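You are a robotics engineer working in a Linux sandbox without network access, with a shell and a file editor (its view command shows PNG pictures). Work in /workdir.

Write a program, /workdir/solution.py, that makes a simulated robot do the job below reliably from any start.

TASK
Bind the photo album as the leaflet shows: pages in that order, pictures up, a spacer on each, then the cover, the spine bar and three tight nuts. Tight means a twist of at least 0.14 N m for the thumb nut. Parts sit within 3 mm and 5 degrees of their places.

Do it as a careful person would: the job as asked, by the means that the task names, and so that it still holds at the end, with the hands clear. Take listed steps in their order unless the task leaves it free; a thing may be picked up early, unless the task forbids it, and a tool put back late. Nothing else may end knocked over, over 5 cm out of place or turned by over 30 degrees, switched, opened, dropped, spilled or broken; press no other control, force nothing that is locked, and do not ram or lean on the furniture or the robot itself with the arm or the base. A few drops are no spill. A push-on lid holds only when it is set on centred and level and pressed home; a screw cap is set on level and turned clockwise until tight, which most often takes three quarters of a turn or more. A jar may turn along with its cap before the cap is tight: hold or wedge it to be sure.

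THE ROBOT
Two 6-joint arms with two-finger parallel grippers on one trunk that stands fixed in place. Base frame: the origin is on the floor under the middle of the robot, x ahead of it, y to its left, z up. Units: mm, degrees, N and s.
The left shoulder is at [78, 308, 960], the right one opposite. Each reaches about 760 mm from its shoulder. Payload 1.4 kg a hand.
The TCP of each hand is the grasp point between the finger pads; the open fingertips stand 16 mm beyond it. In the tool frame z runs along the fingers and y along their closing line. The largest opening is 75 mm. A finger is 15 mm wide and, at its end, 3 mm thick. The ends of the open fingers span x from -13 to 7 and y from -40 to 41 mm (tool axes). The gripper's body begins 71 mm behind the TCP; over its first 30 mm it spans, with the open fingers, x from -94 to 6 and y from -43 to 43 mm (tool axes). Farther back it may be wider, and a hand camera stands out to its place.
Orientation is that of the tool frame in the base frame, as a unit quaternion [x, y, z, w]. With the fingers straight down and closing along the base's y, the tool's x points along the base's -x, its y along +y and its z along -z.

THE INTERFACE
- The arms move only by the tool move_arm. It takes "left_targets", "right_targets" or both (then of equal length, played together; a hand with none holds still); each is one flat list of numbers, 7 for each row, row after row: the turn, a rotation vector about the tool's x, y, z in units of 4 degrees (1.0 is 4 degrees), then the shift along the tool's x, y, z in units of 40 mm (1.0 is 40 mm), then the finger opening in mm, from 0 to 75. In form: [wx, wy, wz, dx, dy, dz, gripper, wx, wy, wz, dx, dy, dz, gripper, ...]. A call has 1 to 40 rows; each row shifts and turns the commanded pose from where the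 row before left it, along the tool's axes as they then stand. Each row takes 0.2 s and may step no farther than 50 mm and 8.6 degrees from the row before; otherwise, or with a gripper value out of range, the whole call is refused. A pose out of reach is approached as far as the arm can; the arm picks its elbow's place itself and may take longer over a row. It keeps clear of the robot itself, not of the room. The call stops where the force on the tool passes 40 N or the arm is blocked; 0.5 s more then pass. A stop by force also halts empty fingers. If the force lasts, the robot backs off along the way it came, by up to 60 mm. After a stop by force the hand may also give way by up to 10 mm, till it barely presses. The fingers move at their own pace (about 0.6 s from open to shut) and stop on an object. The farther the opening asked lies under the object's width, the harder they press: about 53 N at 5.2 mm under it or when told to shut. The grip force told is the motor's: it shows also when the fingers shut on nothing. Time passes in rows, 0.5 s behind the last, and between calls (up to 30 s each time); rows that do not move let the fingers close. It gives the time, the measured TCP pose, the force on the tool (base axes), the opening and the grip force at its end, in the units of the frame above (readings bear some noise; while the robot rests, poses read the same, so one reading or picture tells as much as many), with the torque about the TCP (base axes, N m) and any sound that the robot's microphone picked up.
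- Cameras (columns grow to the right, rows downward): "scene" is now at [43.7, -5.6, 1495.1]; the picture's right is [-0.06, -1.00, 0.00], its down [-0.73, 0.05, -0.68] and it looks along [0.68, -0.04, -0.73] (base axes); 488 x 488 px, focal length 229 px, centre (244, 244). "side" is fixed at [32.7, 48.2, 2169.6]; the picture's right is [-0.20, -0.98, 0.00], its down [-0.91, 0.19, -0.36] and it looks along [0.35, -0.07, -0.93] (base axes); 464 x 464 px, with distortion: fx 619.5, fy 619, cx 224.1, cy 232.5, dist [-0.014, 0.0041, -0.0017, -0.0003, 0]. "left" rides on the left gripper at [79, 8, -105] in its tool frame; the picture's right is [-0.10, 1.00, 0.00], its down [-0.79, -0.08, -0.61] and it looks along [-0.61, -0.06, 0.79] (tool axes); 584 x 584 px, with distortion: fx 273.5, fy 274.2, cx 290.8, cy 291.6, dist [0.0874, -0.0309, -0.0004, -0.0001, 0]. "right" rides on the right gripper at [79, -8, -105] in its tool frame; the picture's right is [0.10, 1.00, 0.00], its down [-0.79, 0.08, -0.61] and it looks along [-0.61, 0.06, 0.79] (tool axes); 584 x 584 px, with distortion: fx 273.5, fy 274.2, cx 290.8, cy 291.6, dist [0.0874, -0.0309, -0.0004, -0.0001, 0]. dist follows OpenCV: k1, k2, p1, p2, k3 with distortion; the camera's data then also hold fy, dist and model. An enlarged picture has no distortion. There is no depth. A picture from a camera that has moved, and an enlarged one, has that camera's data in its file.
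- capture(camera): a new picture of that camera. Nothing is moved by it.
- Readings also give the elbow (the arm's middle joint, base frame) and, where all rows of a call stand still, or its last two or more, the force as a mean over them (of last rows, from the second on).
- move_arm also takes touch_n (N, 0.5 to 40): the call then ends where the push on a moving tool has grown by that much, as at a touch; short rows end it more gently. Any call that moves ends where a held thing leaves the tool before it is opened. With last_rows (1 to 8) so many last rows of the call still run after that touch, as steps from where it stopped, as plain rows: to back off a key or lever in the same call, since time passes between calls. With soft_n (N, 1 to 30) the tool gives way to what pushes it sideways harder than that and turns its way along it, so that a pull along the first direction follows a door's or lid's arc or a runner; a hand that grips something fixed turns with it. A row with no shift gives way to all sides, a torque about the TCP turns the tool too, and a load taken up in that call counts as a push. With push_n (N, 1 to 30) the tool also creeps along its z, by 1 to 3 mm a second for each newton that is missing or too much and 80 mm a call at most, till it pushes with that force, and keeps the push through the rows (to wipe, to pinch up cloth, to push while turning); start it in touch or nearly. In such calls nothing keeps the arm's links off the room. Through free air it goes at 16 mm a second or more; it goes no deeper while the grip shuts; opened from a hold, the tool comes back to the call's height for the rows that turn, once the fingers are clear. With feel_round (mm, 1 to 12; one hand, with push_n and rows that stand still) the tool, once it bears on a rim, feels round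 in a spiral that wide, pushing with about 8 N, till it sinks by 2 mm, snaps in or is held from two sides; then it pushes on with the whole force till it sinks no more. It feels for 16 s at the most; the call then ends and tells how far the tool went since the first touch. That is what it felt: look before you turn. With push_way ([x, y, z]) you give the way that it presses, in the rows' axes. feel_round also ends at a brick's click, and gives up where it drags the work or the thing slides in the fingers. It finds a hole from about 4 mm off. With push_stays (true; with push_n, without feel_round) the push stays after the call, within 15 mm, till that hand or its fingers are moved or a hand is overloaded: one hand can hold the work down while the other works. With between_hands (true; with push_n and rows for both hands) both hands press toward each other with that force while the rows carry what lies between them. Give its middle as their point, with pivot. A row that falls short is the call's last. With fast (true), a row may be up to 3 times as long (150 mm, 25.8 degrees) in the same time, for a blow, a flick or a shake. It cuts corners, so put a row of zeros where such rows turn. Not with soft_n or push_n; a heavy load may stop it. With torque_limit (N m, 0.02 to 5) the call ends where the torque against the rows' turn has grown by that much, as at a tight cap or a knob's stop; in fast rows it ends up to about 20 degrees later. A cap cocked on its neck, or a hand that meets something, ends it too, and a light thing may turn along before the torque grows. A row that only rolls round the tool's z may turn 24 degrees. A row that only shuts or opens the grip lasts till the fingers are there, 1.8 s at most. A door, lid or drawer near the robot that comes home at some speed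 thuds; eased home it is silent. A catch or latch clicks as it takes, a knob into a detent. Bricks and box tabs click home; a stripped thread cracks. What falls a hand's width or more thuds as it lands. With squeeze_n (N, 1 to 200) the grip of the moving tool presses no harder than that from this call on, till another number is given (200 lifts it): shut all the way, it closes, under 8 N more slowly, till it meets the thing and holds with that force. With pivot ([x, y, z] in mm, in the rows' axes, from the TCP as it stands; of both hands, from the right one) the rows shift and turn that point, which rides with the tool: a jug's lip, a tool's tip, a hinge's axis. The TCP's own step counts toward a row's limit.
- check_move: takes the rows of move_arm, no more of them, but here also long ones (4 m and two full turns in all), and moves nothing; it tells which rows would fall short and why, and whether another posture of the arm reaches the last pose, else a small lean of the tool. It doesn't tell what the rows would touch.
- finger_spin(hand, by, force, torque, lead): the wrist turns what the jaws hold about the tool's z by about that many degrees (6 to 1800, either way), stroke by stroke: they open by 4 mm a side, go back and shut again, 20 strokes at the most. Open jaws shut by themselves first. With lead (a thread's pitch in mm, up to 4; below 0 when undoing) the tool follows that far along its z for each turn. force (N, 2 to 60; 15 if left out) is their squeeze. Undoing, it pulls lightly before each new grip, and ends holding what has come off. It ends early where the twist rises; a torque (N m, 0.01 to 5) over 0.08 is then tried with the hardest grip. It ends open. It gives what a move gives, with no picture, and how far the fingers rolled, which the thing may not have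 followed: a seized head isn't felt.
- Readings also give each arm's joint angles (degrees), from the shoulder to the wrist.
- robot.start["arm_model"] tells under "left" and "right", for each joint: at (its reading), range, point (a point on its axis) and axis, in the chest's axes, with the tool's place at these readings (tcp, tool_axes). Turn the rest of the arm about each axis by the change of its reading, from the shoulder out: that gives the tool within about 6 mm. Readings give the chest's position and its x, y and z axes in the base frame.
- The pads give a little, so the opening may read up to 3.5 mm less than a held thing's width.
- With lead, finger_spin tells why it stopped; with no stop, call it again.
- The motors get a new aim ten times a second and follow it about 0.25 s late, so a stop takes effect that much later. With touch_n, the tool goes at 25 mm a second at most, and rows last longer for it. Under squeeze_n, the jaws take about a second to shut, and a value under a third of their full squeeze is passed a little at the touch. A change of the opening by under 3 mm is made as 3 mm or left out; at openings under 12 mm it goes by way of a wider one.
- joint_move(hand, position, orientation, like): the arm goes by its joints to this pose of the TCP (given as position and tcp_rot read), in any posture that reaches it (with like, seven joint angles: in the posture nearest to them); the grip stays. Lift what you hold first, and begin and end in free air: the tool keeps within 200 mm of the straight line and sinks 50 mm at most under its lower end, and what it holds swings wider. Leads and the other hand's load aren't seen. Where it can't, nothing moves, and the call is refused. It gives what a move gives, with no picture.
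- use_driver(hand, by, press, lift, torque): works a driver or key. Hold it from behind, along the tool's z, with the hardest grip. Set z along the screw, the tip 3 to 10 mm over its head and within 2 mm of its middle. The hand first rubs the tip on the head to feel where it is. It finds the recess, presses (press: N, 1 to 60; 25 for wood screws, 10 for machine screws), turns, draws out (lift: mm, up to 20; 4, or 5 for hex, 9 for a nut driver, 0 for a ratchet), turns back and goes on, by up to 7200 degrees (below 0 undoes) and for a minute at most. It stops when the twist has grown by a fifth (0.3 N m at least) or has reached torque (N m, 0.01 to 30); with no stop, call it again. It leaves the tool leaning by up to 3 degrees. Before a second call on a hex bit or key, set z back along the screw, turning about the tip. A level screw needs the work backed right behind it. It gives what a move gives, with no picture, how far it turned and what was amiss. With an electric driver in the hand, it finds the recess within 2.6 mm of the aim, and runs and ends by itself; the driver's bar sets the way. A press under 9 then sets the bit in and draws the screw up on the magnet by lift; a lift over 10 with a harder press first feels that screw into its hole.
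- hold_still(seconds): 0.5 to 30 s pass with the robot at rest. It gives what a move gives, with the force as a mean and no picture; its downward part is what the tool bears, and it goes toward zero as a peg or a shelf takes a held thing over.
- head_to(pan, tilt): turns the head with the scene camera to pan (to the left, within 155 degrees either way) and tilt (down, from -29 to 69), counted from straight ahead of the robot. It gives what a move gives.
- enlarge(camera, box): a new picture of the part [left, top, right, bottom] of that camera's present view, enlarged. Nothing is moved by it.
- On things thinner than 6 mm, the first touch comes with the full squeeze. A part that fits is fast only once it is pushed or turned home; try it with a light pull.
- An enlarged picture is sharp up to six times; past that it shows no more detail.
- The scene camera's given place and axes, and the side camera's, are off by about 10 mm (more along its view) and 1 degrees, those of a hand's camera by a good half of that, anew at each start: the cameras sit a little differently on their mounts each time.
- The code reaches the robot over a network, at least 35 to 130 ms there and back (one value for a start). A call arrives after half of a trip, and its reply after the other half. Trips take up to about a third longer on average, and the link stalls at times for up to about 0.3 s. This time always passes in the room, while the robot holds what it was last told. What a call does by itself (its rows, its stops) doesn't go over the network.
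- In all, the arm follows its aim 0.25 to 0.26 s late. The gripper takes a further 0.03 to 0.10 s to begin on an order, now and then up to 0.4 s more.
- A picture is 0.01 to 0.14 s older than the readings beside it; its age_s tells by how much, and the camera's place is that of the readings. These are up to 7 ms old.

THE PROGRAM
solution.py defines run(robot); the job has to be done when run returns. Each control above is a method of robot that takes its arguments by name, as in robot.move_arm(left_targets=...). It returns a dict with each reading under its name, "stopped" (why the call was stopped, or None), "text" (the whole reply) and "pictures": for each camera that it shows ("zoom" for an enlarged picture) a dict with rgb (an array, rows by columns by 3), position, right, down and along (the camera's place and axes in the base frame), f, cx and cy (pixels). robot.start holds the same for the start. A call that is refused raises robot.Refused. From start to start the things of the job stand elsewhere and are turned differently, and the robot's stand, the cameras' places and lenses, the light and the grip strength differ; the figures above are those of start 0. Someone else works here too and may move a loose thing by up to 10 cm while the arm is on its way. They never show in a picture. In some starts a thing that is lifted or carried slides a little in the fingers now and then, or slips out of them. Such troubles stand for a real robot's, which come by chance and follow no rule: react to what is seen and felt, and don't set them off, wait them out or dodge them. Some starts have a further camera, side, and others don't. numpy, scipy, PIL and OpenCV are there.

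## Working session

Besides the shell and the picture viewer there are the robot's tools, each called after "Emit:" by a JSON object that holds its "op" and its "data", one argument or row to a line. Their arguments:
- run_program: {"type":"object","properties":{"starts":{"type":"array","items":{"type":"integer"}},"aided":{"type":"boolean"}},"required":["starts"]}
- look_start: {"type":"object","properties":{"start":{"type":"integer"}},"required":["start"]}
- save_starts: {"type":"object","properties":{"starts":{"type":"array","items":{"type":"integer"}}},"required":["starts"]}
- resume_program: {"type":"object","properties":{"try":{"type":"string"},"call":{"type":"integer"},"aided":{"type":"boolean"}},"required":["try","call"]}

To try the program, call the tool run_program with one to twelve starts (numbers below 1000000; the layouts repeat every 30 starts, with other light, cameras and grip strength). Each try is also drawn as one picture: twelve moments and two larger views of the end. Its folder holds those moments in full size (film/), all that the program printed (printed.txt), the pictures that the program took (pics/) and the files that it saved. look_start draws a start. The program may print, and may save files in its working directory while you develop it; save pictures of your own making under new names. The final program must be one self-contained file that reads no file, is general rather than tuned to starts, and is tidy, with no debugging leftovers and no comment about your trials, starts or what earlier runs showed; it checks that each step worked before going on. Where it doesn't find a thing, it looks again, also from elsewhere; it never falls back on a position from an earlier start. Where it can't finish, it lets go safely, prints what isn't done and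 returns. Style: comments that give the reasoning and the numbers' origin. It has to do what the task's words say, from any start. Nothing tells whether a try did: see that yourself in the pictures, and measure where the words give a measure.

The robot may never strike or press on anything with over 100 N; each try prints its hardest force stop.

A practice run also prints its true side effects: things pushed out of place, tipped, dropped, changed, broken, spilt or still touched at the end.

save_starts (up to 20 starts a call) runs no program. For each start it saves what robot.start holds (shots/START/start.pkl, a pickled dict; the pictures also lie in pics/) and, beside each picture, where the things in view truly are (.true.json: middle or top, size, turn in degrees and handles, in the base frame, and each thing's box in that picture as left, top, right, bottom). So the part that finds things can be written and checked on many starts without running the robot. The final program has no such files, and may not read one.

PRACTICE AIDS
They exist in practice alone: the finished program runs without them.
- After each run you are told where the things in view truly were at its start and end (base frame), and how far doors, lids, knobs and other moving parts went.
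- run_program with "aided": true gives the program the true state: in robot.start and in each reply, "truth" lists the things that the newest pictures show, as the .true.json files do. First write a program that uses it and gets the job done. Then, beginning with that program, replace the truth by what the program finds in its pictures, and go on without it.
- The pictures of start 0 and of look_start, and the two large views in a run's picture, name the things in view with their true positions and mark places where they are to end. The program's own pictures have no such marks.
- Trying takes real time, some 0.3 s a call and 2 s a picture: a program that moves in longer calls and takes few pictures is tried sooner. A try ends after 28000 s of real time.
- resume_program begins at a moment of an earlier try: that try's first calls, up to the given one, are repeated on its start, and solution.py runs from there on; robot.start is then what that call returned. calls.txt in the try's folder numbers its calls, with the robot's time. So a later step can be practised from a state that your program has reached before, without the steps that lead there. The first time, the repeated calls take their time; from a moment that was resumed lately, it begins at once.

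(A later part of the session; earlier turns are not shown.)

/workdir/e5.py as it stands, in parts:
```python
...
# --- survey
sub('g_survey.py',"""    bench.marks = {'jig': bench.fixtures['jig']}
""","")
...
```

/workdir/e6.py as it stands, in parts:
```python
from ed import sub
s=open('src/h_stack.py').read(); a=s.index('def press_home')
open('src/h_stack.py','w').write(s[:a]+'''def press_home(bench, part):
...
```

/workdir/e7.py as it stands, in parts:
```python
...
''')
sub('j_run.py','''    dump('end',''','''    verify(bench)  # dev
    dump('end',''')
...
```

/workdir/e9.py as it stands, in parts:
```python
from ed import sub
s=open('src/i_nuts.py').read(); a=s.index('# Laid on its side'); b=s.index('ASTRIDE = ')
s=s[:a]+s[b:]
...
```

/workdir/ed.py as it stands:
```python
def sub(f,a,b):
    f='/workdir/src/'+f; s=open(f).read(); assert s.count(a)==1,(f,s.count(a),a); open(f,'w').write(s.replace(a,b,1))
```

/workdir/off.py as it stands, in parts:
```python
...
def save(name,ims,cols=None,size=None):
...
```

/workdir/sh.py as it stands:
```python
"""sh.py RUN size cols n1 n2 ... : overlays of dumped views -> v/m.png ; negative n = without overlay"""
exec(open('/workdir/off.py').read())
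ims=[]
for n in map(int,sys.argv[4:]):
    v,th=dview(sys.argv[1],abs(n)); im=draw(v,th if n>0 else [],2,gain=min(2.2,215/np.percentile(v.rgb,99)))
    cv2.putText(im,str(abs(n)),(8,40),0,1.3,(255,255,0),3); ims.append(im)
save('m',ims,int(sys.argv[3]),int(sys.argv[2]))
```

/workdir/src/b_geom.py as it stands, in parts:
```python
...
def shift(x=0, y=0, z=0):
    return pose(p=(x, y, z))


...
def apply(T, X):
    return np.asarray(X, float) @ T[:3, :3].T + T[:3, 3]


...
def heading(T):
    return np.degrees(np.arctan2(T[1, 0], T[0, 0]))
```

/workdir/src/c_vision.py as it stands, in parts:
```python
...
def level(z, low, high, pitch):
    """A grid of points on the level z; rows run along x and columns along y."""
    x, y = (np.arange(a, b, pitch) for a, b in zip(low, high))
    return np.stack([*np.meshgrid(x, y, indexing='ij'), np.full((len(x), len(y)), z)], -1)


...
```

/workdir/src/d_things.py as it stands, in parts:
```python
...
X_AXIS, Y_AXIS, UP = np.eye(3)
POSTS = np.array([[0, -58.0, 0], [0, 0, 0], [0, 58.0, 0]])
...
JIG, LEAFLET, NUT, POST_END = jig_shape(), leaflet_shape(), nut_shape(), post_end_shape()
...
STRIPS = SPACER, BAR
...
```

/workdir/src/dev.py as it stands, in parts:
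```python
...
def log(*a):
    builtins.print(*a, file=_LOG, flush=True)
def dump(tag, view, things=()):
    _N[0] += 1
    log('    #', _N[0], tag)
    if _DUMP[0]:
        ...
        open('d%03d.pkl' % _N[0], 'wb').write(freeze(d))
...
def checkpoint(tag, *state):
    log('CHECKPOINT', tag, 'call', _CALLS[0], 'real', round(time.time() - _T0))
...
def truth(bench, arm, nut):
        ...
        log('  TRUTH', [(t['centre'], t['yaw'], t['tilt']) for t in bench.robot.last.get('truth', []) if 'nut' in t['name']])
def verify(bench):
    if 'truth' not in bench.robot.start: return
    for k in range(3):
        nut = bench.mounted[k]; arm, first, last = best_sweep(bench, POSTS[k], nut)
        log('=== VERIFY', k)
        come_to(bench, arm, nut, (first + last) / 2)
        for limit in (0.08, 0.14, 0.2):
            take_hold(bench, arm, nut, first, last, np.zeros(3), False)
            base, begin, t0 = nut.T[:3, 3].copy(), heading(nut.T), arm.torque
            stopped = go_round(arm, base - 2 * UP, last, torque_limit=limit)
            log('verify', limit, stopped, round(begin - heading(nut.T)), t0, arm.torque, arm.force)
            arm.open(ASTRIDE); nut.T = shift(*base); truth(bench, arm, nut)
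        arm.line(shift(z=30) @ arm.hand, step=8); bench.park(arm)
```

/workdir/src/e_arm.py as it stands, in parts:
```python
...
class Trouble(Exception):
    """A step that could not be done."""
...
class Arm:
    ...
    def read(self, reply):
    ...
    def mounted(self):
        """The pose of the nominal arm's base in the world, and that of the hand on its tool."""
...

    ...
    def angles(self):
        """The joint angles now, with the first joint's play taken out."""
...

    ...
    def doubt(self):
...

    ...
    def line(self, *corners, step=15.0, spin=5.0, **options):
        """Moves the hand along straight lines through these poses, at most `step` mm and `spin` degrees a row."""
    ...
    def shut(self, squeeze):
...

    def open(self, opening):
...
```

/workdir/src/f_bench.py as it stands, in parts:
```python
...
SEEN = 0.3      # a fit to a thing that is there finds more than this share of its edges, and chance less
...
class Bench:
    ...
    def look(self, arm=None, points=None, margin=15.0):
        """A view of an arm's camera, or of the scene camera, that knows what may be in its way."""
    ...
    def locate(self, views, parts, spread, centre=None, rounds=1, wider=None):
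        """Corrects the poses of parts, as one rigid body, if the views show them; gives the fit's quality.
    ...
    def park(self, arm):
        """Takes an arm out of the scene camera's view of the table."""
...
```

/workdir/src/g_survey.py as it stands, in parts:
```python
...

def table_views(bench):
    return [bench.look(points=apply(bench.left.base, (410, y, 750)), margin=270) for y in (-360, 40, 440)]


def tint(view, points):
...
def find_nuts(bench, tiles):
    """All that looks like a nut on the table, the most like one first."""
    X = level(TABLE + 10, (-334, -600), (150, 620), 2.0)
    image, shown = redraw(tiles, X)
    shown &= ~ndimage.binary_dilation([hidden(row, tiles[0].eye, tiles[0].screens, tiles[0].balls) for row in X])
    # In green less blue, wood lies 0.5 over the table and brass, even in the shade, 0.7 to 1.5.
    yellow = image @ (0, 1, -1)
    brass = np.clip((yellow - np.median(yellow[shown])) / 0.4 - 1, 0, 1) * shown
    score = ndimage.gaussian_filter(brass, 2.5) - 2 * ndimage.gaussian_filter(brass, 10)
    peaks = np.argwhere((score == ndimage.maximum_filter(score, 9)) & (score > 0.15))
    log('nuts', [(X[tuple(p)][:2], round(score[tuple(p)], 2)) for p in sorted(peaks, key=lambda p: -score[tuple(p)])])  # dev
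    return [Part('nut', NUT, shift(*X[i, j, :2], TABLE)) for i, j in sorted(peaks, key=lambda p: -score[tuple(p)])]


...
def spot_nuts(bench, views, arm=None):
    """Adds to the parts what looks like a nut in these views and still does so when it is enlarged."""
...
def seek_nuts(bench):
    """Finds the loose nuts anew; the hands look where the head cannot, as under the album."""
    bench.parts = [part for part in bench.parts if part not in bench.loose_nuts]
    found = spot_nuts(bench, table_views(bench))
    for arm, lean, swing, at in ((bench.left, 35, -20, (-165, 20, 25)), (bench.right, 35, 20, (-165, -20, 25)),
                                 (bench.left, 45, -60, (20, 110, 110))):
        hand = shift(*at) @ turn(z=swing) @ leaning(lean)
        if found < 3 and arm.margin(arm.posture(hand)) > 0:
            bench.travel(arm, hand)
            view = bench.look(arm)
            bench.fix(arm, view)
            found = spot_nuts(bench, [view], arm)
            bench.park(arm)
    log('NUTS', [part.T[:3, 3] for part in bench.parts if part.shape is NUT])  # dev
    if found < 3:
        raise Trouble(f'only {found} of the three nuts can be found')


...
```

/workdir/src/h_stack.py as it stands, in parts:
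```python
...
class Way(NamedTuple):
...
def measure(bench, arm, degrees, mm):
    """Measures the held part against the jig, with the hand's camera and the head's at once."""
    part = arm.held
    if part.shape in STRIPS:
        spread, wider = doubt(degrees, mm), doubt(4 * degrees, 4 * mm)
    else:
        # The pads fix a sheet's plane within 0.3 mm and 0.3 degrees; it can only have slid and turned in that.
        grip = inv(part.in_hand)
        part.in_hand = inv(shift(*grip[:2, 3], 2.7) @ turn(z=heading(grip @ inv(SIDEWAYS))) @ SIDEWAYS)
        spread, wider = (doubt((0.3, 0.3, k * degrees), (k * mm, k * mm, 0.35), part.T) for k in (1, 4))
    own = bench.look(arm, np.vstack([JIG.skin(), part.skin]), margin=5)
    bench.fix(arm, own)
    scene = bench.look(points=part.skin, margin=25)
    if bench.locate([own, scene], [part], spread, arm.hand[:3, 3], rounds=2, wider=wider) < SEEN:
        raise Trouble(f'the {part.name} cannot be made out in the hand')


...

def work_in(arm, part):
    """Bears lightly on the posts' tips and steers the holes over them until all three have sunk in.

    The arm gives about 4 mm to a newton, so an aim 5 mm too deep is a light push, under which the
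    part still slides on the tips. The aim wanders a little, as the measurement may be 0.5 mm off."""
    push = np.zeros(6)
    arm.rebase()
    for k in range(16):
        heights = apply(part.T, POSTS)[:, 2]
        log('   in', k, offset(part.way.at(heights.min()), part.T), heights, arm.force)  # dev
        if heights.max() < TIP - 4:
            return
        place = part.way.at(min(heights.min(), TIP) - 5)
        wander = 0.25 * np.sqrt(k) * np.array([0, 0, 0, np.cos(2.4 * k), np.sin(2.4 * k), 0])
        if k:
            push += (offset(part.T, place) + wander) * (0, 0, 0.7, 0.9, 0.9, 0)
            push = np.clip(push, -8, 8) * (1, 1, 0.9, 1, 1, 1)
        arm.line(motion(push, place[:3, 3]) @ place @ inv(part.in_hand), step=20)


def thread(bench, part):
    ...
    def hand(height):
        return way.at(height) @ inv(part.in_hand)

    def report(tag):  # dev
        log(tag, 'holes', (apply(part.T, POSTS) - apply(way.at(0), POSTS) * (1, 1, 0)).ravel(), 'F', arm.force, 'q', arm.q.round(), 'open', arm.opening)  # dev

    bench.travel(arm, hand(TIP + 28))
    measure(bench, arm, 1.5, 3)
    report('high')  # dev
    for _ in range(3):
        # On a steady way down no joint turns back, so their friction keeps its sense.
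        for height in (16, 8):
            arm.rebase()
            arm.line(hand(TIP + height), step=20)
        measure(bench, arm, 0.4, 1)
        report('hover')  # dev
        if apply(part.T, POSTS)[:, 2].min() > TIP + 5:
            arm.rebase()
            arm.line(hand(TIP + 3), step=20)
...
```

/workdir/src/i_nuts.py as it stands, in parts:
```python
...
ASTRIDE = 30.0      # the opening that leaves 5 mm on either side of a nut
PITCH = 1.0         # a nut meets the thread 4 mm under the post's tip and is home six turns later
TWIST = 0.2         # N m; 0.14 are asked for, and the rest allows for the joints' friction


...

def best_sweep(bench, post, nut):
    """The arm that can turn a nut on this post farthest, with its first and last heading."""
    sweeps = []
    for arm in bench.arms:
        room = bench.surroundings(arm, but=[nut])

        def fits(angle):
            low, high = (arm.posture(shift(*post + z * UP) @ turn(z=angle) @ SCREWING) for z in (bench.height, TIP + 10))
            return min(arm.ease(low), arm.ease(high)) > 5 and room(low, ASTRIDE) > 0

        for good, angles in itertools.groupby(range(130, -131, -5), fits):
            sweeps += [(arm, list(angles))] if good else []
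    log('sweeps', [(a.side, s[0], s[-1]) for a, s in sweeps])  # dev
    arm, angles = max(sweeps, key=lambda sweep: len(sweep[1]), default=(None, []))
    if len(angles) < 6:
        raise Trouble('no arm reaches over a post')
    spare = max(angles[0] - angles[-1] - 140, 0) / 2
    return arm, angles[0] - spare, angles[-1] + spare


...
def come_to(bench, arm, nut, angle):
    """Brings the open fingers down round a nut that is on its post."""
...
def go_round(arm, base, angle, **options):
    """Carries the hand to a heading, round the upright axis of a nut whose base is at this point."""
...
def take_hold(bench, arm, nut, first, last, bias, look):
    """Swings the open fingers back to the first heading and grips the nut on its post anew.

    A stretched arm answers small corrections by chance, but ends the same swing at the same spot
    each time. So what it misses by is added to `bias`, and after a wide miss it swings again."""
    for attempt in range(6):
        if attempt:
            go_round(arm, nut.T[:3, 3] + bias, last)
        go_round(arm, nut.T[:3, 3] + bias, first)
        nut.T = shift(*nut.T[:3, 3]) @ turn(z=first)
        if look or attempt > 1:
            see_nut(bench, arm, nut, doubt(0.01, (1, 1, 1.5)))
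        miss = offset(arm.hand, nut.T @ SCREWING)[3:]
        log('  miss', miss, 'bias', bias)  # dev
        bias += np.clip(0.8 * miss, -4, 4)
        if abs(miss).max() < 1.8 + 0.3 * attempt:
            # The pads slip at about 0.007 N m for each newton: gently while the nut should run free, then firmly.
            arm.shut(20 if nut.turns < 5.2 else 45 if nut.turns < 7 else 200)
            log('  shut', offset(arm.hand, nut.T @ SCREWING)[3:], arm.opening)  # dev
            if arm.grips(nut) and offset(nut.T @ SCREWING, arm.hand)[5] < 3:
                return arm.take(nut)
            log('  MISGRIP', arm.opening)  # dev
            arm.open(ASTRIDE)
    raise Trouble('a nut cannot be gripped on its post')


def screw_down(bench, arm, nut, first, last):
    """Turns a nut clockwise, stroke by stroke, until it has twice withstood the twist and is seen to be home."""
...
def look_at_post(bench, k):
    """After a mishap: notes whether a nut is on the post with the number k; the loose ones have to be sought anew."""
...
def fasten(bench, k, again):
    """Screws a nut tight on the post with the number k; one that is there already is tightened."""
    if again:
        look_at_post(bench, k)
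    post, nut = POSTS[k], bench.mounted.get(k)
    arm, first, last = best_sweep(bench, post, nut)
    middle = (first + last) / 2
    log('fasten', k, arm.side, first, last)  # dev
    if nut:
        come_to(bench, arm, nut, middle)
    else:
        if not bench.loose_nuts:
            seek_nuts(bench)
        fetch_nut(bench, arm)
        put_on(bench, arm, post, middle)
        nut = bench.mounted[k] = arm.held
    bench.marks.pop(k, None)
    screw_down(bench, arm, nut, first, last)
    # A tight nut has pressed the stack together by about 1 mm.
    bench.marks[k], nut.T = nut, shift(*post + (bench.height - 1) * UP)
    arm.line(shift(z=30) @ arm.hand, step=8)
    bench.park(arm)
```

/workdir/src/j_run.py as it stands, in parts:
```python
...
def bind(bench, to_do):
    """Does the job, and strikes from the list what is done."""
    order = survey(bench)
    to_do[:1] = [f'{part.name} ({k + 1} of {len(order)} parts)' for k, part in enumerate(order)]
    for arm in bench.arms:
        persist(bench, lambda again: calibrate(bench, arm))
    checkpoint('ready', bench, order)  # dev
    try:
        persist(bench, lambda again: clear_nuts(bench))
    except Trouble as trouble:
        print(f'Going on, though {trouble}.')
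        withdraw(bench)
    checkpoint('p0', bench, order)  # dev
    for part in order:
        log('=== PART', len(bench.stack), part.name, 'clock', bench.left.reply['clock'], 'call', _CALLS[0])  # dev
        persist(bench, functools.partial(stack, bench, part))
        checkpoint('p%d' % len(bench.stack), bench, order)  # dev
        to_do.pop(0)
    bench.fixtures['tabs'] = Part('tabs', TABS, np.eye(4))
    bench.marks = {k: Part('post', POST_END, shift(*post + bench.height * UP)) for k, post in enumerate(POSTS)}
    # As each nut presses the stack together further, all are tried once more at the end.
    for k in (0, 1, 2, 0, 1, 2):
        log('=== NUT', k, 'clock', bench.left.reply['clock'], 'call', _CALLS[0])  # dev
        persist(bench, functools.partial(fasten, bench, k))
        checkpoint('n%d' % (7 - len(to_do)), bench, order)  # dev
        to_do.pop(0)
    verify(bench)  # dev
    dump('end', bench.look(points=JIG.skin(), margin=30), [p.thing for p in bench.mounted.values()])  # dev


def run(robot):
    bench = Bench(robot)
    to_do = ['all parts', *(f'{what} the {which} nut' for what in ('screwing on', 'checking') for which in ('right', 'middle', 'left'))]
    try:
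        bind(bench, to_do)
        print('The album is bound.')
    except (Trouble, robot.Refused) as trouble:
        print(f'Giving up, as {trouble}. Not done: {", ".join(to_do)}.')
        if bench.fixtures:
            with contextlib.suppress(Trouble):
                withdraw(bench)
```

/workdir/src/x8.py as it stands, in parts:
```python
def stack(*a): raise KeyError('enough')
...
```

```bash
cd /workdir; cp -r src src_bak_1930; cat src/x2.py src/x8.py build.py; python - <<'E'
from ed import sub
sub('h_stack.py','''    part = arm.held
    if part.shape in STRIPS:
        spread, wider = doubt(degrees, mm), doubt(4 * degrees, 4 * mm)
    else:
''','''    part, strip = arm.held, arm.held.shape in STRIPS
    if strip:
        spread, wider = doubt(degrees, mm), doubt(4 * degrees, 4 * mm)
    else:
''')
sub('h_stack.py','''    if bench.locate([own, scene], [part], spread, arm.hand[:3, 3], rounds=2, wider=wider) < SEEN:
        raise Trouble(f'the {part.name} cannot be made out in the hand')
''','''    if bench.locate([own] if strip else [own, scene], [part], spread, arm.hand[:3, 3], rounds=2, wider=wider) < SEEN:
        raise Trouble(f'the {part.name} cannot be made out in the hand')
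    if strip:
        # The hand's camera looks along a strip, so only the head's can tell how far it has slid lengthwise.
        bench.locate([scene], [part], doubt(0.2, (0.2, 2.5, 0.8)), rounds=2)
''')
sub('h_stack.py','''def work_in(arm, part):''','''def work_in(arm, part, error):''')
sub('h_stack.py','''The aim wanders a little, as the measurement may be 0.5 mm off."""''','''The aim wanders, by more and more times the measurement's error."""''')
sub('h_stack.py','''wander = 0.25 * np.sqrt(k)''','''wander = error * np.sqrt(k)''')
sub('h_stack.py','''    for _ in range(3):
        # On a steady''','''    for error in (0.25, 0.5, 0.75):
        # On a steady''')
sub('h_stack.py','''work_in(arm, part)
''','''work_in(arm, part, error)
''')
sub('g_survey.py','''def table_views(bench):
    return [bench.look(points=apply(bench.left.base, (410, y, 750)), margin=270) for y in (-360, 40, 440)]
''','''def table_views(bench):
    """The whole table in enlarged tiles; where they overlap, the later ones count."""
    return [bench.look(points=apply(bench.left.base, (410, y, 750)), margin=270) for y in (-720, 760, -360, 40, 440)]
''')
sub('g_survey.py','''(-334, -600), (150, 620), 2.0)''','''(-334, -650), (150, 650), 2.0)''')
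sub('g_survey.py','''    """Finds the loose nuts anew; the hands look where the head cannot, as under the album."""
    bench.parts = [part for part in bench.parts if part not in bench.loose_nuts]
    found = spot_nuts(bench, table_views(bench))
    for arm, lean, swing, at in ((bench.left, 35, -20, (-165, 20, 25)), (bench.right, 35, 20, (-165, -20, 25)),
                                 (bench.left, 45, -60, (20, 110, 110))):
''','''    """Finds the loose nuts anew; the hands look where the head cannot: under the album, behind it and behind the racks."""
    bench.parts = [part for part in bench.parts if part not in bench.loose_nuts]
    found = spot_nuts(bench, table_views(bench))
    for arm, lean, swing, at in ((bench.left, 35, -20, (-165, 20, 25)), (bench.right, 35, 20, (-165, -20, 25)),
                                 (bench.left, 45, -60, (20, 110, 110)), (bench.left, 0, 0, (-200, 450, 170)),
                                 (bench.right, 0, 0, (-200, -450, 200))):
''')
sub('g_survey.py','''            found = spot_nuts(bench, [view], arm)
''','''            found = spot_nuts(bench, [view], arm)
            if found < 3:      # the head now sees what the parked arm hid
                found = spot_nuts(bench, table_views(bench))
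''')
E
grep -n "tiles" src/*.py | cut -c1-170
```

```text
_run = run
def run(robot):
    robot = Proxy(robot)
    try:
        _run(robot); log('DONE', 'call', _CALLS[0], 'real', round(time.time() - _T0))
    except Exception:
        log('CRASH', traceback.format_exc()); builtins.print('CRASH')
def stack(*a): raise KeyError('enough')
def persist(bench, step): step(False)
def withdraw(*a): pass
_run = run
def run(robot):
    robot = Proxy(robot)
    try:
        _run(robot); log('DONE', 'call', _CALLS[0], 'real', round(time.time() - _T0))
    except Exception:
        log('CRASH', traceback.format_exc()); builtins.print('CRASH')
#!/usr/bin/env python
"""build.py [x_main.py [checkpoint.pkl]] -> solution.py ; build.py final"""
import sys, glob, base64, re
src = ''.join(open(f).read() for f in sorted(glob.glob('/workdir/src/[a-j]_*.py')))
a = sys.argv[1:]
if a[:1] == ['final']:
    src = ''.join(l for l in src.splitlines(True) if not l.rstrip().endswith('# dev')).rstrip() + '\n'
else:
    src += open('/workdir/src/dev.py').read()
    if len(a) > 1: src += 'RESUME = %r\n' % base64.b64encode(open(a[1], 'rb').read())
    src += open('/workdir/src/' + a[0]).read()
compile(src, 'solution.py', 'exec')
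open('/workdir/solution.py', 'w').write(src)
src/g_survey.py:7:    tiles = [camera.view(claimed, (410, y, 750), 270) for y in (-360, 40, 440)]
src/g_survey.py:10:    found = [search(tiles, pattern, z, (250, -350), (750, 350), np.arange(-20, 21, 2.0))[0] for z in range(740, 821, 20)]
src/g_survey.py:28:    """The whole table in enlarged tiles; where they overlap, the later ones count."""
src/g_survey.py:37:def strip_poses(tiles, levels, low, high, headings):
src/g_survey.py:40:        view = max(tiles, key=lambda view: -abs(view.px(T[:3, 3]) - view.size / 2).max())
src/g_survey.py:45:    found = [item for z in levels for item in search(tiles, pattern, z, low, high, headings)[:30]]
src/g_survey.py:52:def find_strips(bench, tiles):
src/g_survey.py:54:    poses = strip_poses(tiles, [RAILS + 3], (-300, 100), (150, 650), np.arange(-120, -59, 2.0))[:7]
src/g_survey.py:67:def find_sheets(bench, tiles):
src/g_survey.py:71:    found = search(tiles, comb, PAGE_TOPS, (-300, -600), (150, -100), np.arange(-30, 31, 2.0))
src/g_survey.py:93:def find_nuts(bench, tiles):
src/g_survey.py:96:    image, shown = redraw(tiles, X)
src/g_survey.py:97:    shown &= ~ndimage.binary_dilation([hidden(row, tiles[0].eye, tiles[0].screens, tiles[0].balls) for row in X])
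src/g_survey.py:158:        tiles = find_jig(bench, pan, tilt) and clear_view(bench)
src/g_survey.py:159:        strips = tiles and find_strips(bench, tiles)
src/g_survey.py:160:        sheets = strips and find_sheets(bench, tiles)
src/x1.py:7:        tiles = [bench.look(points=apply(bench.left.base, (410, y, 750)), margin=270) for y in (-360, 40, 440)]
src/x1.py:8:        for v in tiles: dump('tile', v)
src/x1.py:9:        for nut in find_nuts(bench, tiles)[:4]:
```

```bash
cd /workdir; python - <<'E'
from ed import sub
sub('g_survey.py','''(-334, -650), (150, 650), 2.0)''','''(-334, -640), (150, 640), 2.0)''')
sub('i_nuts.py','''TWIST = 0.2         # N m; 0.14 are asked for, and the rest allows for the joints' friction
''','''TWIST = 0.25        # N m; 0.14 are asked for, and the rest allows for the joints' friction and for the stack's settling
''')
sub('i_nuts.py','''def best_sweep(bench, post, nut):
    """The arm that can turn a nut on this post farthest, with its first and last heading."""
''','''def best_sweep(bench, post, nut, span):
    """The arm that reaches farthest round this post, and the first and last heading of its strokes, at most `span` apart.

    They lie in the middle of its range, where it is least stretched and steadiest."""
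''')
sub('i_nuts.py','''angles[0] - angles[-1] - 140, 0)''','''angles[0] - angles[-1] - span, 0)''')
sub('i_nuts.py','''gently while the nut should run free, then firmly.
            arm.shut(20 if nut.turns < 5.2 else 45 if nut.turns < 7 else 200)
''','''gently while the nut should run free, then firmly.
            arm.shut(20 if nut.turns < 5.2 else 200)
''')
sub('i_nuts.py','''    """Screws a nut tight on the post with the number k; one that is there already is tightened."""
    if again:
        look_at_post(bench, k)
    post, nut = POSTS[k], bench.mounted.get(k)
    arm, first, last = best_sweep(bench, post, nut)
''','''    """Screws a nut tight on the post with the number k, or tightens the one there; tells by how many degrees it was turned."""
    if again:
        look_at_post(bench, k)
    post, nut = POSTS[k], bench.mounted.get(k)
    arm, first, last = best_sweep(bench, post, nut, 70 if nut and nut.turns > 5.2 else 140)
''')
sub('i_nuts.py','''    bench.marks.pop(k, None)
    screw_down(bench, arm, nut, first, last)
''','''    bench.marks.pop(k, None)
    before = nut.turns
    screw_down(bench, arm, nut, first, last)
''')
sub('i_nuts.py','''    arm.line(shift(z=30) @ arm.hand, step=8)
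    bench.park(arm)
''','''    arm.line(shift(z=30) @ arm.hand, step=8)
    bench.park(arm)
    return 360 * (nut.turns - before)
''')
sub('j_run.py','''    # As each nut presses the stack together further, all are tried once more at the end.
    for k in (0, 1, 2, 0, 1, 2):
        log('=== NUT', k, 'clock', bench.left.reply['clock'], 'call', _CALLS[0])  # dev
        persist(bench, functools.partial(fasten, bench, k))
        checkpoint('n%d' % (7 - len(to_do)), bench, order)  # dev
        to_do.pop(0)
''','''    # The outer nuts come first, so that the bar lies level.
    steps = [functools.partial(fasten, bench, k) for k in (0, 2, 1)]
    for step in steps:
        persist(bench, step)
        checkpoint('n%d' % (5 - len(to_do)), bench, order)  # dev
        to_do.pop(0)
    # Each nut that is turned takes load off the others, so all are gone over until none gives way.
    # On a tight nut, two strokes turn the soft wrist and the pads by up to 40 degrees.
    for _ in range(4):
        if max([persist(bench, step) for step in steps]) < 45:
            break
''')
sub('j_run.py','''    to_do = ['all parts', *(f'{what} the {which} nut' for what in ('screwing on', 'checking') for which in ('right', 'middle', 'left'))]
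''','''    to_do = ['all parts', 'the right nut', 'the left nut', 'the middle nut', 'the last check of the nuts']
''')
sub('i_nuts.py','''    if again:
        look_at_post(bench, k)
''','''    log('=== NUT', k, 'clock', bench.left.reply['clock'], 'call', _CALLS[0])  # dev
    if again:
        look_at_post(bench, k)
''')
s=open('src/dev.py').read()
s=s[:s.index('def verify')]+'''def verify(bench):
    if 'truth' not in bench.robot.start: return
    for k in (1, 0, 2):
        nut = bench.mounted[k]; arm, first, last = best_sweep(bench, POSTS[k], nut, 50)
        log('=== VERIFY', k)
        come_to(bench, arm, nut, (first + last) / 2)
        for F, limit in ((15, 5), (20, 5), (25, 5), (30, 5), (35, 5), (40, 5), (20, .14), (25, .14), (30, .14), (30, .2), (35, .2), (40, .2), (200, 5), (200, 5), (200, 5), (200, .35))[:16 if k == 1 else 6]:
            t, nut.turns = nut.turns, 0
            take_hold(bench, arm, nut, first, last, np.array([0, -0.5, -1.2]), False); arm.shut(F); nut.turns = t
            base, begin, t0 = nut.T[:3, 3].copy(), heading(nut.T), arm.torque
            stopped = go_round(arm, base - 2 * UP, last, torque_limit=limit)
            log('verify', F, limit, stopped, round(begin - heading(nut.T)), arm.reply[arm.side + '_grip_force'], t0, arm.torque, arm.force)
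            arm.open(ASTRIDE); nut.T = shift(*base); truth(bench, arm, nut)
        arm.line(shift(z=30) @ arm.hand, step=8); bench.park(arm)
'''
open('src/dev.py','w').write(s)
open('src/x9.py','w').write('''def stack(*a): raise KeyError('enough')
def clear_nuts(bench):
    spot = globals()['spot_nuts']
    def spot_nuts(bench, views, arm=None):
        for v in views[:2]: dump('seek', v)
        bench.parts = [p for p in bench.parts if p.shape is not NUT]
        spot(bench, views, arm); log('SPOT', arm and arm.side, [p.T[:2, 3] for p in bench.loose_nuts]); return 0
    globals()['spot_nuts'] = spot_nuts
    seek_nuts(bench)
def persist(bench, step): step(False)
def withdraw(*a): pass
'''+open('src/x2.py').read())
E
sed -n '/^def bind/,/^def run/p' src/j_run.py; python build.py x9.py; python chk.py
```

```text
def bind(bench, to_do):
    """Does the job, and strikes from the list what is done."""
    order = survey(bench)
    to_do[:1] = [f'{part.name} ({k + 1} of {len(order)} parts)' for k, part in enumerate(order)]
    for arm in bench.arms:
        persist(bench, lambda again: calibrate(bench, arm))
    checkpoint('ready', bench, order)  # dev
    try:
        persist(bench, lambda again: clear_nuts(bench))
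    except Trouble as trouble:
        print(f'Going on, though {trouble}.')
        withdraw(bench)
    checkpoint('p0', bench, order)  # dev
    for part in order:
        log('=== PART', len(bench.stack), part.name, 'clock', bench.left.reply['clock'], 'call', _CALLS[0])  # dev
        persist(bench, functools.partial(stack, bench, part))
        checkpoint('p%d' % len(bench.stack), bench, order)  # dev
        to_do.pop(0)
    bench.fixtures['tabs'] = Part('tabs', TABS, np.eye(4))
    bench.marks = {k: Part('post', POST_END, shift(*post + bench.height * UP)) for k, post in enumerate(POSTS)}
    # The outer nuts come first, so that the bar lies level.
    steps = [functools.partial(fasten, bench, k) for k in (0, 2, 1)]
    for step in steps:
        persist(bench, step)
        checkpoint('n%d' % (5 - len(to_do)), bench, order)  # dev
        to_do.pop(0)
    # Each nut that is turned takes load off the others, so all are gone over until none gives way.
    # On a tight nut, two strokes turn the soft wrist and the pads by up to 40 degrees.
    for _ in range(4):
        if max([persist(bench, step) for step in steps]) < 45:
            break
    verify(bench)  # dev
    dump('end', bench.look(points=JIG.skin(), margin=30), [p.thing for p in bench.mounted.values()])  # dev


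def run(robot):
UNDEFINED RESUME in restore
unused ['os', 'restore']
unused methods ['persistent_id', 'persistent_load']
longest [(275, 1984), (206, 2037), (154, 1992), (149, 1994), (139, 2042)]
```

Emit:
{"op": "run_program", "data": {
  "starts": [118,103,107],
  "aided": true
}}

```text
start 118: the program ran to its end; ended at 132 s after 116 calls; force stops 0; side effects: none; picture: runs/043_start118/film.png
truly, at the start (base frame, mm): purple album page middle [520.0, -145.0, 824.0], turned 90.0 degrees; spacer strip middle [530.0, 273.0, 756.0], turned -90.0 degrees; blue album page middle [520.0, -247.0, 824.0], turned 90.0 degrees; spacer strip middle [530.0, 317.0, 756.0], turned -90.0 degrees; green album page middle [520.0, -77.0, 824.0], turned 90.0 degrees; spacer strip middle [530.0, 361.0, 756.0], turned -90.0 degrees; yellow album page middle [520.0, -213.0, 824.0], turned 90.0 degrees; spacer strip middle [530.0, 405.0, 756.0], turned -90.0 degrees; orange album page middle [520.0, -281.0, 824.0], turned 90.0 degrees; spacer strip middle [530.0, 449.0, 756.0], turned -90.0 degrees; red album page middle [520.0, -111.0, 824.0], turned 90.0 degrees; spacer strip middle [530.0, 493.0, 756.0], turned -90.0 degrees; album front cover middle [520.0, -180.0, 818.0], turned 90.0 degrees; spine bar middle [530.0, 537.0, 758.0], turned -90.0 degrees; thumb nut middle [426.0, 628.0, 747.0], turned -85.0 degrees; thumb nut middle [417.0, 57.0, 747.0], turned -145.0 degrees
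truly, at the end (base frame, mm): purple album page middle [520.0, -145.0, 824.0], turned 90.0 degrees; spacer strip middle [530.0, 273.0, 756.0], turned -90.0 degrees; blue album page middle [520.0, -247.0, 824.0], turned 90.0 degrees; spacer strip middle [530.0, 317.0, 756.0], turned -90.0 degrees; green album page middle [520.0, -77.0, 824.0], turned 90.0 degrees; spacer strip middle [530.0, 361.0, 756.0], turned -90.0 degrees; yellow album page middle [520.0, -213.0, 824.0], turned 90.0 degrees; spacer strip middle [530.0, 405.0, 756.0], turned -90.0 degrees; orange album page middle [520.0, -281.0, 824.0], turned 90.0 degrees; spacer strip middle [530.0, 449.0, 756.0], turned -90.0 degrees; red album page middle [520.0, -111.0, 824.0], turned 90.0 degrees; spacer strip middle [530.0, 493.0, 756.0], turned -90.0 degrees; album front cover middle [520.0, -180.0, 818.0], turned 90.0 degrees; spine bar middle [530.0, 537.0, 758.0], turned -90.0 degrees; thumb nut middle [426.0, 628.0, 747.0], turned -85.0 degrees; thumb nut middle [417.0, 57.0, 747.0], turned -145.0 degrees
Going on, though only 0 of the three nuts can be found.
CRASH

start 103: the program ran to its end; ended at 126 s after 120 calls; force stops 0; side effects: none; picture: runs/043_start103/film.png
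truly, at the start (base frame, mm): purple album page middle [520.0, -145.0, 824.0], turned 90.0 degrees; spacer strip middle [530.0, 273.0, 756.0], turned -90.0 degrees; blue album page middle [520.0, -247.0, 824.0], turned 90.0 degrees; spacer strip middle [530.0, 317.0, 756.0], turned -90.0 degrees; green album page middle [520.0, -77.0, 824.0], turned 90.0 degrees; spacer strip middle [530.0, 361.0, 756.0], turned -90.0 degrees; yellow album page middle [520.0, -213.0, 824.0], turned 90.0 degrees; spacer strip middle [530.0, 405.0, 756.0], turned -90.0 degrees; orange album page middle [520.0, -281.0, 824.0], turned 90.0 degrees; spacer strip middle [530.0, 449.0, 756.0], turned -90.0 degrees; red album page middle [520.0, -111.0, 824.0], turned 90.0 degrees; spacer strip middle [530.0, 493.0, 756.0], turned -90.0 degrees; album front cover middle [520.0, -180.0, 818.0], turned 90.0 degrees; spine bar middle [530.0, 537.0, 758.0], turned -90.0 degrees; thumb nut middle [460.0, 81.0, 747.0], turned -12.0 degrees; thumb nut middle [454.0, 148.0, 747.0], turned 148.0 degrees
truly, at the end (base frame, mm): purple album page middle [520.0, -145.0, 824.0], turned 90.0 degrees; spacer strip middle [530.0, 273.0, 756.0], turned -90.0 degrees; blue album page middle [520.0, -247.0, 824.0], turned 90.0 degrees; spacer strip middle [530.0, 317.0, 756.0], turned -90.0 degrees; green album page middle [520.0, -77.0, 824.0], turned 90.0 degrees; spacer strip middle [530.0, 361.0, 756.0], turned -90.0 degrees; yellow album page middle [520.0, -213.0, 824.0], turned 90.0 degrees; spacer strip middle [530.0, 405.0, 756.0], turned -90.0 degrees; orange album page middle [520.0, -281.0, 824.0], turned 90.0 degrees; spacer strip middle [530.0, 449.0, 756.0], turned -90.0 degrees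; red album page middle [520.0, -111.0, 824.0], turned 90.0 degrees; spacer strip middle [530.0, 493.0, 756.0], turned -90.0 degrees; album front cover middle [520.0, -180.0, 818.0], turned 90.0 degrees; spine bar middle [530.0, 537.0, 758.0], turned -90.0 degrees; thumb nut middle [415.0, 145.0, 747.0], turned -10.0 degrees; thumb nut middle [454.0, 148.0, 747.0], turned 148.0 degrees
Going on, though only 0 of the three nuts can be found.
CRASH

start 107: the program ran to its end; ended at 129 s after 114 calls; force stops 0; side effects: none; picture: runs/043_start107/film.png
truly, at the start (base frame, mm): purple album page middle [520.0, -245.0, 824.0], turned 90.0 degrees; spacer strip middle [530.0, 173.0, 756.0], turned -90.0 degrees; blue album page middle [520.0, -347.0, 824.0], turned 90.0 degrees; spacer strip middle [530.0, 217.0, 756.0], turned -90.0 degrees; green album page middle [520.0, -177.0, 824.0], turned 90.0 degrees; spacer strip middle [530.0, 261.0, 756.0], turned -90.0 degrees; yellow album page middle [520.0, -313.0, 824.0], turned 90.0 degrees; spacer strip middle [530.0, 305.0, 756.0], turned -90.0 degrees; orange album page middle [520.0, -381.0, 824.0], turned 90.0 degrees; spacer strip middle [530.0, 349.0, 756.0], turned -90.0 degrees; red album page middle [520.0, -211.0, 824.0], turned 90.0 degrees; spacer strip middle [530.0, 393.0, 756.0], turned -90.0 degrees; album front cover middle [520.0, -280.0, 818.0], turned 90.0 degrees; spine bar middle [530.0, 437.0, 758.0], turned -90.0 degrees; thumb nut middle [356.0, 139.0, 747.0], turned -63.0 degrees; thumb nut middle [401.0, 293.0, 747.0], turned 179.0 degrees
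truly, at the end (base frame, mm): purple album page middle [520.0, -245.0, 824.0], turned 90.0 degrees; spacer strip middle [530.0, 173.0, 756.0], turned -90.0 degrees; blue album page middle [520.0, -347.0, 824.0], turned 90.0 degrees; spacer strip middle [530.0, 217.0, 756.0], turned -90.0 degrees; green album page middle [520.0, -177.0, 824.0], turned 90.0 degrees; spacer strip middle [530.0, 261.0, 756.0], turned -90.0 degrees; yellow album page middle [520.0, -313.0, 824.0], turned 90.0 degrees; spacer strip middle [530.0, 305.0, 756.0], turned -90.0 degrees; orange album page middle [520.0, -381.0, 824.0], turned 90.0 degrees; spacer strip middle [530.0, 349.0, 756.0], turned -90.0 degrees; red album page middle [520.0, -211.0, 824.0], turned 90.0 degrees; spacer strip middle [530.0, 393.0, 756.0], turned -90.0 degrees; album front cover middle [520.0, -280.0, 818.0], turned 90.0 degrees; spine bar middle [530.0, 437.0, 758.0], turned -90.0 degrees; thumb nut middle [356.0, 139.0, 747.0], turned -63.0 degrees; thumb nut middle [401.0, 293.0, 747.0], turned 179.0 degrees
Going on, though only 0 of the three nuts can be found.
CRASH
```

```bash
cd /workdir; for s in 118 103 107; do ./lg 043_start$s | grep -E "SPOT|fix" | tail -16 | sed 's/array//g' | cut -c1-150; done;  ./lg 043_start118 | grep -o "#[0-9]*" | tail -30 | tr '\n' ' '; ./lg 043_start118 | grep -E "^nuts" | sed 's/array//g; s/np.float64//g'| cut -c1-200
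```

```text
SPOT None [([-175.87,  -53.49]), ([-166.81,  514.22])]
  fix left 0.64 [ 0.09 -0.17 -0.08 -0.29  0.27  0.95] [0.13 0.14 0.13 0.43 0.28 0.27] #48 #49
SPOT left [([-97.99,  47.16])] #52 #53
SPOT None [([-176.26,  -53.41])]
  fix right 0.66 [-0.09 -0.01 -0.04  0.15 -1.53  0.35] [0.12 0.13 0.12 0.38 0.23 0.29] #55 #56
SPOT right [([-98.88,  47.56])] #59 #60
SPOT None [([-167.02,  514.62])]
  fix left 0.67 [-0.01  0.03  0.09 -0.22  1.15 -0.11] [0.11 0.15 0.12 0.45 0.44 0.55] #63 #64
SPOT left [] #65 #66
SPOT None [([-175.53,  -53.45])]
  fix left 0.76 [-0.39 -0.09  0.08 -0.54 -0.86 -0.31] [0.37 0.22 0.19 1.98 1.36 2.63] #68 #69
SPOT left [([-165.47,  518.89])] #71 #72
SPOT None [([-175.6 ,  -53.41])]
  fix right 0.65 [-0.09 -0.61 -0.16  2.28 -0.18  1.99] [0.37 0.32 0.21 2.09 1.59 2.38] #75 #76
SPOT right [] #77 #78
SPOT None [([-175.93,  -53.43]), ([-166.75,  514.21])]
SPOT None [([-288.44,   81.06]), ([-132.92,  -29.6 ]), ([-139.  ,   36.96])]
  fix left 0.63 [ 0.01  0.01 -0.1  -0.4   0.24  0.32] [0.14 0.14 0.12 0.42 0.25 0.32] #49 #50
SPOT left [] #53 #54
SPOT None [([-288.33,   81.06]), ([-138.22,  -30.97])]
  fix right 0.58 [-0.04 -0.1  -0.01  0.73 -0.44  0.67] [0.14 0.15 0.13 0.47 0.26 0.34] #57 #58
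SPOT right [([-139.12,   37.11])] #61 #62
SPOT None [([-288.43,   80.95])]
  fix left 0.67 [-0.02 -0.03  0.09  0.05  0.81 -0.04] [0.12 0.16 0.13 0.48 0.49 0.67] #64 #65
SPOT left [] #66 #67
SPOT None [([-288.41,   80.93]), ([-178.15,   34.21]), ([-139.14,   36.95])]
  fix left 0.67 [-0.17 -0.08  0.12  0.62 -0.16 -0.09] [0.35 0.21 0.19 1.91 1.32 2.54] #71 #72
SPOT left [] #73 #74
SPOT None [([-288.4 ,   81.01]), ([-178.06,   34.32]), ([-139.08,   37.01])]
  fix right 0.55 [ 0.78  0.29 -0.03 -5.59  1.51 -0.63] [0.36 0.32 0.2  2.04 1.57 2.41] #78 #79
SPOT right [] #80 #81
SPOT None [([-288.45,   81.05]), ([-178.06,   34.33]), ([-139.05,   36.95])]
SPOT None [([-192.25,  282.78]), ([-236.87,  128.42]), ([-288.91,  235.48])]
  fix left 0.61 [ 0.02 -0.15  0.04  0.69  0.53 -0.06] [0.13 0.14 0.13 0.43 0.26 0.3 ] #49 #50
SPOT left [] #51 #52
SPOT None [([-236.82,  128.23]), ([-288.89,  235.49])]
  fix right 0.64 [-0.06 -0.17 -0.01  0.93 -0.35  0.77] [0.13 0.14 0.12 0.44 0.25 0.3 ] #55 #56
SPOT right [] #57 #58
SPOT None [([-236.85,  128.39]), ([-288.88,  235.48]), ([-192.14,  282.86])]
  fix left 0.63 [ 0.08 -0.01  0.07 -0.06  0.73 -0.02] [0.11 0.15 0.13 0.48 0.43 0.55] #62 #63
SPOT left [] #64 #65
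SPOT None [([-236.98,  128.3 ]), ([-192.51,  282.62]), ([-288.89,  235.47])]
  fix left 0.77 [-0.36 -0.1   0.11 -0.96 -1.22  0.33] [0.37 0.25 0.19 1.9  1.49 2.45] #69 #70
SPOT left [] #71 #72
SPOT None [([-236.87,  128.25]), ([-192.25,  282.79]), ([-288.95,  235.47])]
  fix right 0.64 [ 0.27 -0.13 -0.14 -0.71  0.56  0.64] [0.4  0.29 0.2  2.16 1.76 2.69] #76 #77
SPOT right [] #78 #79
SPOT None [([-236.85,  128.41]), ([-192.4 ,  282.73]), ([-288.87,  235.49])]
#51 #52 #53 #54 #55 #56 #57 #58 #59 #60 #61 #62 #63 #64 #65 #66 #67 #68 #69 #70 #71 #72 #73 #74 #75 #76 #77 #78 #79 #80 nuts [(([-176.,  -54.]), (0.56)), (([-168.,  514.]), (0.56))]
nuts [(([-104.,   48.]), (0.54)), (([-186.,  -44.]), (0.44))]
nuts [(([-176.,  -54.]), (0.56))]
nuts [(([-104.,   44.]), (0.53)), (([-188.,  -54.]), (0.21))]
nuts [(([-168.,  514.]), (0.56)), (([-174.,  -58.]), (0.33))]
nuts []
nuts [(([-176.,  -54.]), (0.57))]
nuts [(([-164.,  518.]), (0.61))]
nuts [(([-176.,  -54.]), (0.58)), (([-170.,  508.]), (0.41))]
nuts []
nuts [(([-176.,  -54.]), (0.57)), (([-168.,  514.]), (0.57))]
```

```bash
cd /workdir; for s in 98 105 113 93 107 90 91 106 111; do echo "=== $s"; ./lg 042_start$s | grep -v "^  File\|^    [a-z]\|^Traceback\|^ *^\|^ *~" | grep -B7 -A1 "TROUBLE" | sed 's/array//g; s/np.float64//g' | cut -c1-210; done
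```

```text
=== 98
  shut [-0.04 -0.77 -0.45] 18.5
TEXT 780 move_arm ['stopped in row 3 (right hand): the torque grew by the amount asked; the commanded pose is now the measured one']
STOPPED right stopped in row 3 (right hand): the torque grew by the amount asked; the commanded pose is now the measured one [-7.4 -0.4 -3.1] 18.5
stroke 17 stops 2 turned 7 6.08 [  1.63 -58.89  40.43] [-4.8 -1.3 -0.5] [-0.04 -0.03 -0.02] 18.5 41.9
  TRUTH [([296.0, 311.0, 747.0], 70.0, 0), ([304.0, 9.0, 747.0], 59.0, 0)]
  fix right 0.49 [-0.21 -0.08  0.1  -0.32  0.2   1.25] [0.13 0.3  0.25 1.07 1.12 0.4 ] #255
  fix right 0.39 [-0.03 -0.    0.02 -0.23  0.04 -0.12] [0.13 0.18 0.15 0.57 0.65 0.29] #256
TROUBLE Traceback (most recent call last):
<run_path>.Trouble: the right camera does not make out the posts
=== 105
[('page', ([4.6 , 4.19, 3.7 ], dtype=float32)), ('page', ([3.92, 4.14, 4.4 ], dtype=float32)), ('page', ([4.78, 4.65, 3.9 ], dtype=float32)), ('cover', ([4.05, 3.73, 3.52], dtype=float32)), ('page', ([4.27, 4.0
  locate leaflet [0.6] [-0.29  0.66  0.07  2.24  1.48  1.29] [0.11 0.22 0.15 0.36 0.14 0.27] #33
leaflet 0.9 [120.79  92.74 -35.76] 8 [3 1 5 2 0 4] [0.05 0.12 0.14 0.04 0.06 0.07] [1.4  1.5  1.82 0.93 0.91 1.14]
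mount left 0.83 [ 0.1  -0.51 -0.01 -6.97 -0.55  5.78] #34
  fix left 0.15 [  3.33   2.72  -1.27 -24.46   4.96 -20.98] [0.6  0.62 0.49 2.22 2.1  2.36] #35
  fix left 0.22 [ -1.52  -0.11  -3.32  -7.96 -29.    -2.65] [0.61 0.88 0.64 4.16 3.01 1.42] #36
  fix left 0.19 [  4.24   0.     0.75  10.82  18.69 -12.1 ] [0.52 0.5  0.49 1.83 2.51 1.14] #37
TROUBLE Traceback (most recent call last):
<run_path>.Trouble: the left camera does not make out its fingers and the jig
--
relay [-195.34  339.35  -40.  ] left 8.0 -45 0 [ 0.  0. 45.] -> [-215.   50.  -40.] 8.0 -60
  locate nut [0.55] [-0.01  0.01 -0.    0.33  1.56  2.4 ] [0.28 0.28 0.01 0.5  0.55 0.5 ] #275
at grasp [-0.27 -0.27 -0.07  0.78 -0.19  0.23] [0.1 1.3 1.5]
shut 18.8 17.7 [-0.31 -0.19  0.    0.15 -0.34 -0.51] [-1.1  0.   0.8]
  locate nut [0.76] [ 0.1   0.06  0.   -0.19  0.01  0.09] [0.57 0.56 0.01 0.62 0.73 0.27] #276
nut lifted 18.8 [-8.28 -0.   19.02]
  locate nut [0.27] [-0.   -0.   -0.   -0.66  1.35 -0.  ] [0.01 0.01 0.01 0.38 0.36 0.1 ] #277
TROUBLE Traceback (most recent call last):
<run_path>.Trouble: a nut is not where it was put
=== 113
sweeps [('left', 65, -110), ('right', 85, 5)]
fasten 2 left 47.5 -92.5
fetch nut left [-289.14  231.26  -40.  ] -99.0 0.0
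relay [-289.14  231.26  -40.  ] left 8.0 105 4 [ 0.  0. 45.] -> [-190.  -50.  -40.] 8.0 60
  locate nut [0.57] [-0.01  0.01  0.   -2.2   1.24  1.09] [0.29 0.29 0.01 0.09 0.21 1.12] #273
at grasp [-0.07 -0.13  0.06  1.66 -1.29  0.21] [-2.4  2.6  2.8]
shut 0.0 40.5 [ 0.06 -0.13  0.12  1.55 -0.96  0.15] [ 0.2  0.5 -0.6]
TROUBLE Traceback (most recent call last):
<run_path>.Trouble: the left hand has missed the nut
=== 93
  change 0.73747545
CHECKPOINT p14 call 612 real 1656
=== NUT 0 clock 787.1 call 612
sweeps [('left', -20, -75), ('right', 115, -75)]
fasten 0 right 90.0 -50.0
fetch nut right [-246.78  331.1   -40.  ] 8.0 90
  locate nut [0.] [-0.    0.   -0.    0.33 -0.13 -0.08] [0.3  0.3  0.01 1.73 2.66 1.57] #235
TROUBLE Traceback (most recent call last):
<run_path>.Trouble: a nut is not where it should be
=== 107
  nut at [  2.59 -55.78  40.1 ]
CHECKPOINT n1 call 840 real 4053
=== NUT 1 clock 771.6 call 840
sweeps [('left', 10, -70), ('right', 70, -5)]
fasten 1 left 10.0 -70.0
fetch nut left [-192.37  282.77  -40.  ] 8.0 -45
  locate nut [0.] [-0.    0.   -0.    0.05  0.17 -0.04] [0.3  0.3  0.01 3.91 2.43 1.87] #261
TROUBLE Traceback (most recent call last):
<run_path>.Trouble: a nut is not where it should be
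=== 90
=== 91
=== 106
=== 111
```

```bash
cd /workdir; rm -f v/m.png; python sh.py 042_start98 400 4 255 256 -256; cp v/m.png v/a.png; python sh.py 042_start105 400 4 34 35 36 277; cp v/m.png v/b.png; python sh.py 042_start113 400 4 273 274 275 276; cp v/m.png v/c.png; python - <<'E'
from PIL import Image
ims=[Image.open('/workdir/v/%s.png'%n) for n in 'abc']
W=Image.new('RGB',(1600,1200))
for k,i in enumerate(ims): W.paste(i,(0,400*k))
W.save('/workdir/v/m.png')
E
./lg 042_start105 | grep -A14 "does not make out its" | tail -12| cut -c1-160; ./lg 042_start113 | grep -A22 "has missed the nut" | tail -20| sed 's/array//g; s/np.float64//g' | cut -c1-160
```

```text
  fix left 0.15 [  2.89  -0.45   1.75  15.44  17.93 -12.94] [0.53 0.76 0.74 3.95 2.53 1.93] #40
  fix left 0.65 [ -4.95  -4.73  -0.62   4.72 -28.2   29.81] [0.82 1.03 0.55 4.26 3.34 1.72] #41
  fix left 0.7 [  0.46  -2.3    1.57 -10.82  -4.36  -2.38] [0.16 0.2  0.15 1.   0.76 0.4 ] #42
  fix left 0.64 [ 0.89 -0.23  0.2  -2.5   4.31 -1.18] [0.07 0.1  0.07 0.33 0.15 0.24] #43
  fix left 0.7 [-0.02  0.03 -0.1  -1.6   0.78  0.72] [0.09 0.07 0.06 0.19 0.21 0.26] #44
mount right 0.8 [ 0.16 -0.36 -0.02  2.64  3.56 -0.35] #45
  fix right 0.75 [  0.04   0.02  -0.14  -1.44 -14.77   7.34] [0.29 0.28 0.17 0.78 0.87 1.33] #46
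  fix right 0.74 [ 0.07  0.26  0.05  0.79 -0.45  0.46] [0.09 0.1  0.06 0.35 0.33 0.4 ] #47
  fix right 0.68 [-0.01 -0.09 -0.08 -0.06 -2.63  1.03] [0.06 0.1  0.07 0.3  0.15 0.24] #48
  fix right 0.73 [ 0.03  0.03  0.12  1.18 -0.04 -0.56] [0.08 0.07 0.06 0.19 0.22 0.23] #49
CHECKPOINT ready call 62 real 133
nuts [(array([-196.,  338.]), np.float64(0.55)), (array([-226.,  130.]), np.float64(0.52)), (array([48., 40.]), np.float64(0.22))]
sweeps [('left', 65, -110), ('right', 85, 5)]
fasten 2 left 47.5 -92.5
nuts [(([-280.,  174.]), (0.6))]
  locate nut [0.61] [-0.    0.    0.    0.01  0.47  0.  ] [0.01 0.01 0.01 0.2  0.21 0.1 ] #276
NUTS [([  0., -58.,  40.]), ([ 0.,  0., 40.]), ([-279.99,  174.47,  -40.  ])]
fetch nut left [-279.99  174.47  -40.  ] 8.0 -90
  locate nut [0.57] [ 0.03 -0.   -0.   -1.69 -0.21  0.63] [0.28 0.29 0.01 0.09 0.83 0.54] #277
at grasp [-0.02  0.1   0.48 -0.6   0.34 -0.93] [-0.2  0.6  1.2]
shut 18.9 15.9 [ 0.07  0.13  0.99 -0.96  0.27 -1.44] [ 0.   0.7 -0.3]
  locate nut [0.8] [ 0.18  0.26 -0.   -0.78 -0.1   0.49] [0.55 0.58 0.01 0.12 0.97 0.29] #278
nut lifted 18.9 [-9.13 -0.23 17.67]
  fix left 0.61 [ 0.04  0.   -0.09 -1.25  0.48  0.27] [0.12 0.22 0.17 0.52 0.27 0.31] #279
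  locate nut [0.77] [-0.06  0.18  0.    0.11 -0.06 -0.05] [0.59 0.55 0.01 0.77 0.37 0.25] #280
  nut at [-2.53 -2.32 70.9 ] [0.09 0.46 0.27]
  fix left 0.67 [ 0.05 -0.03  0.03  0.28  0.01  0.3 ] [0.11 0.2  0.17 0.54 0.34 0.27] #281
  locate nut [0.79] [-0.04 -0.05  0.   -0.12  0.09  0.07] [0.58 0.54 0.01 0.76 0.38 0.24] #282
  nut at [ 0.43  0.81 56.21] [ 0.07 -0.02 -0.22]
peck 0 [ 0.14  0.3  45.5 ] [-5.8  2.5  2.7]
  fix left 0.73 [ 0.04 -0.03 -0.02 -0.38 -0.59  0.78] [0.1  0.21 0.18 0.62 0.45 0.26] #283
  locate nut [0.8] [ 0.06  0.11  0.    0.26 -0.16 -0.06] [0.58 0.53 0.01 0.76 0.37 0.24] #284
```

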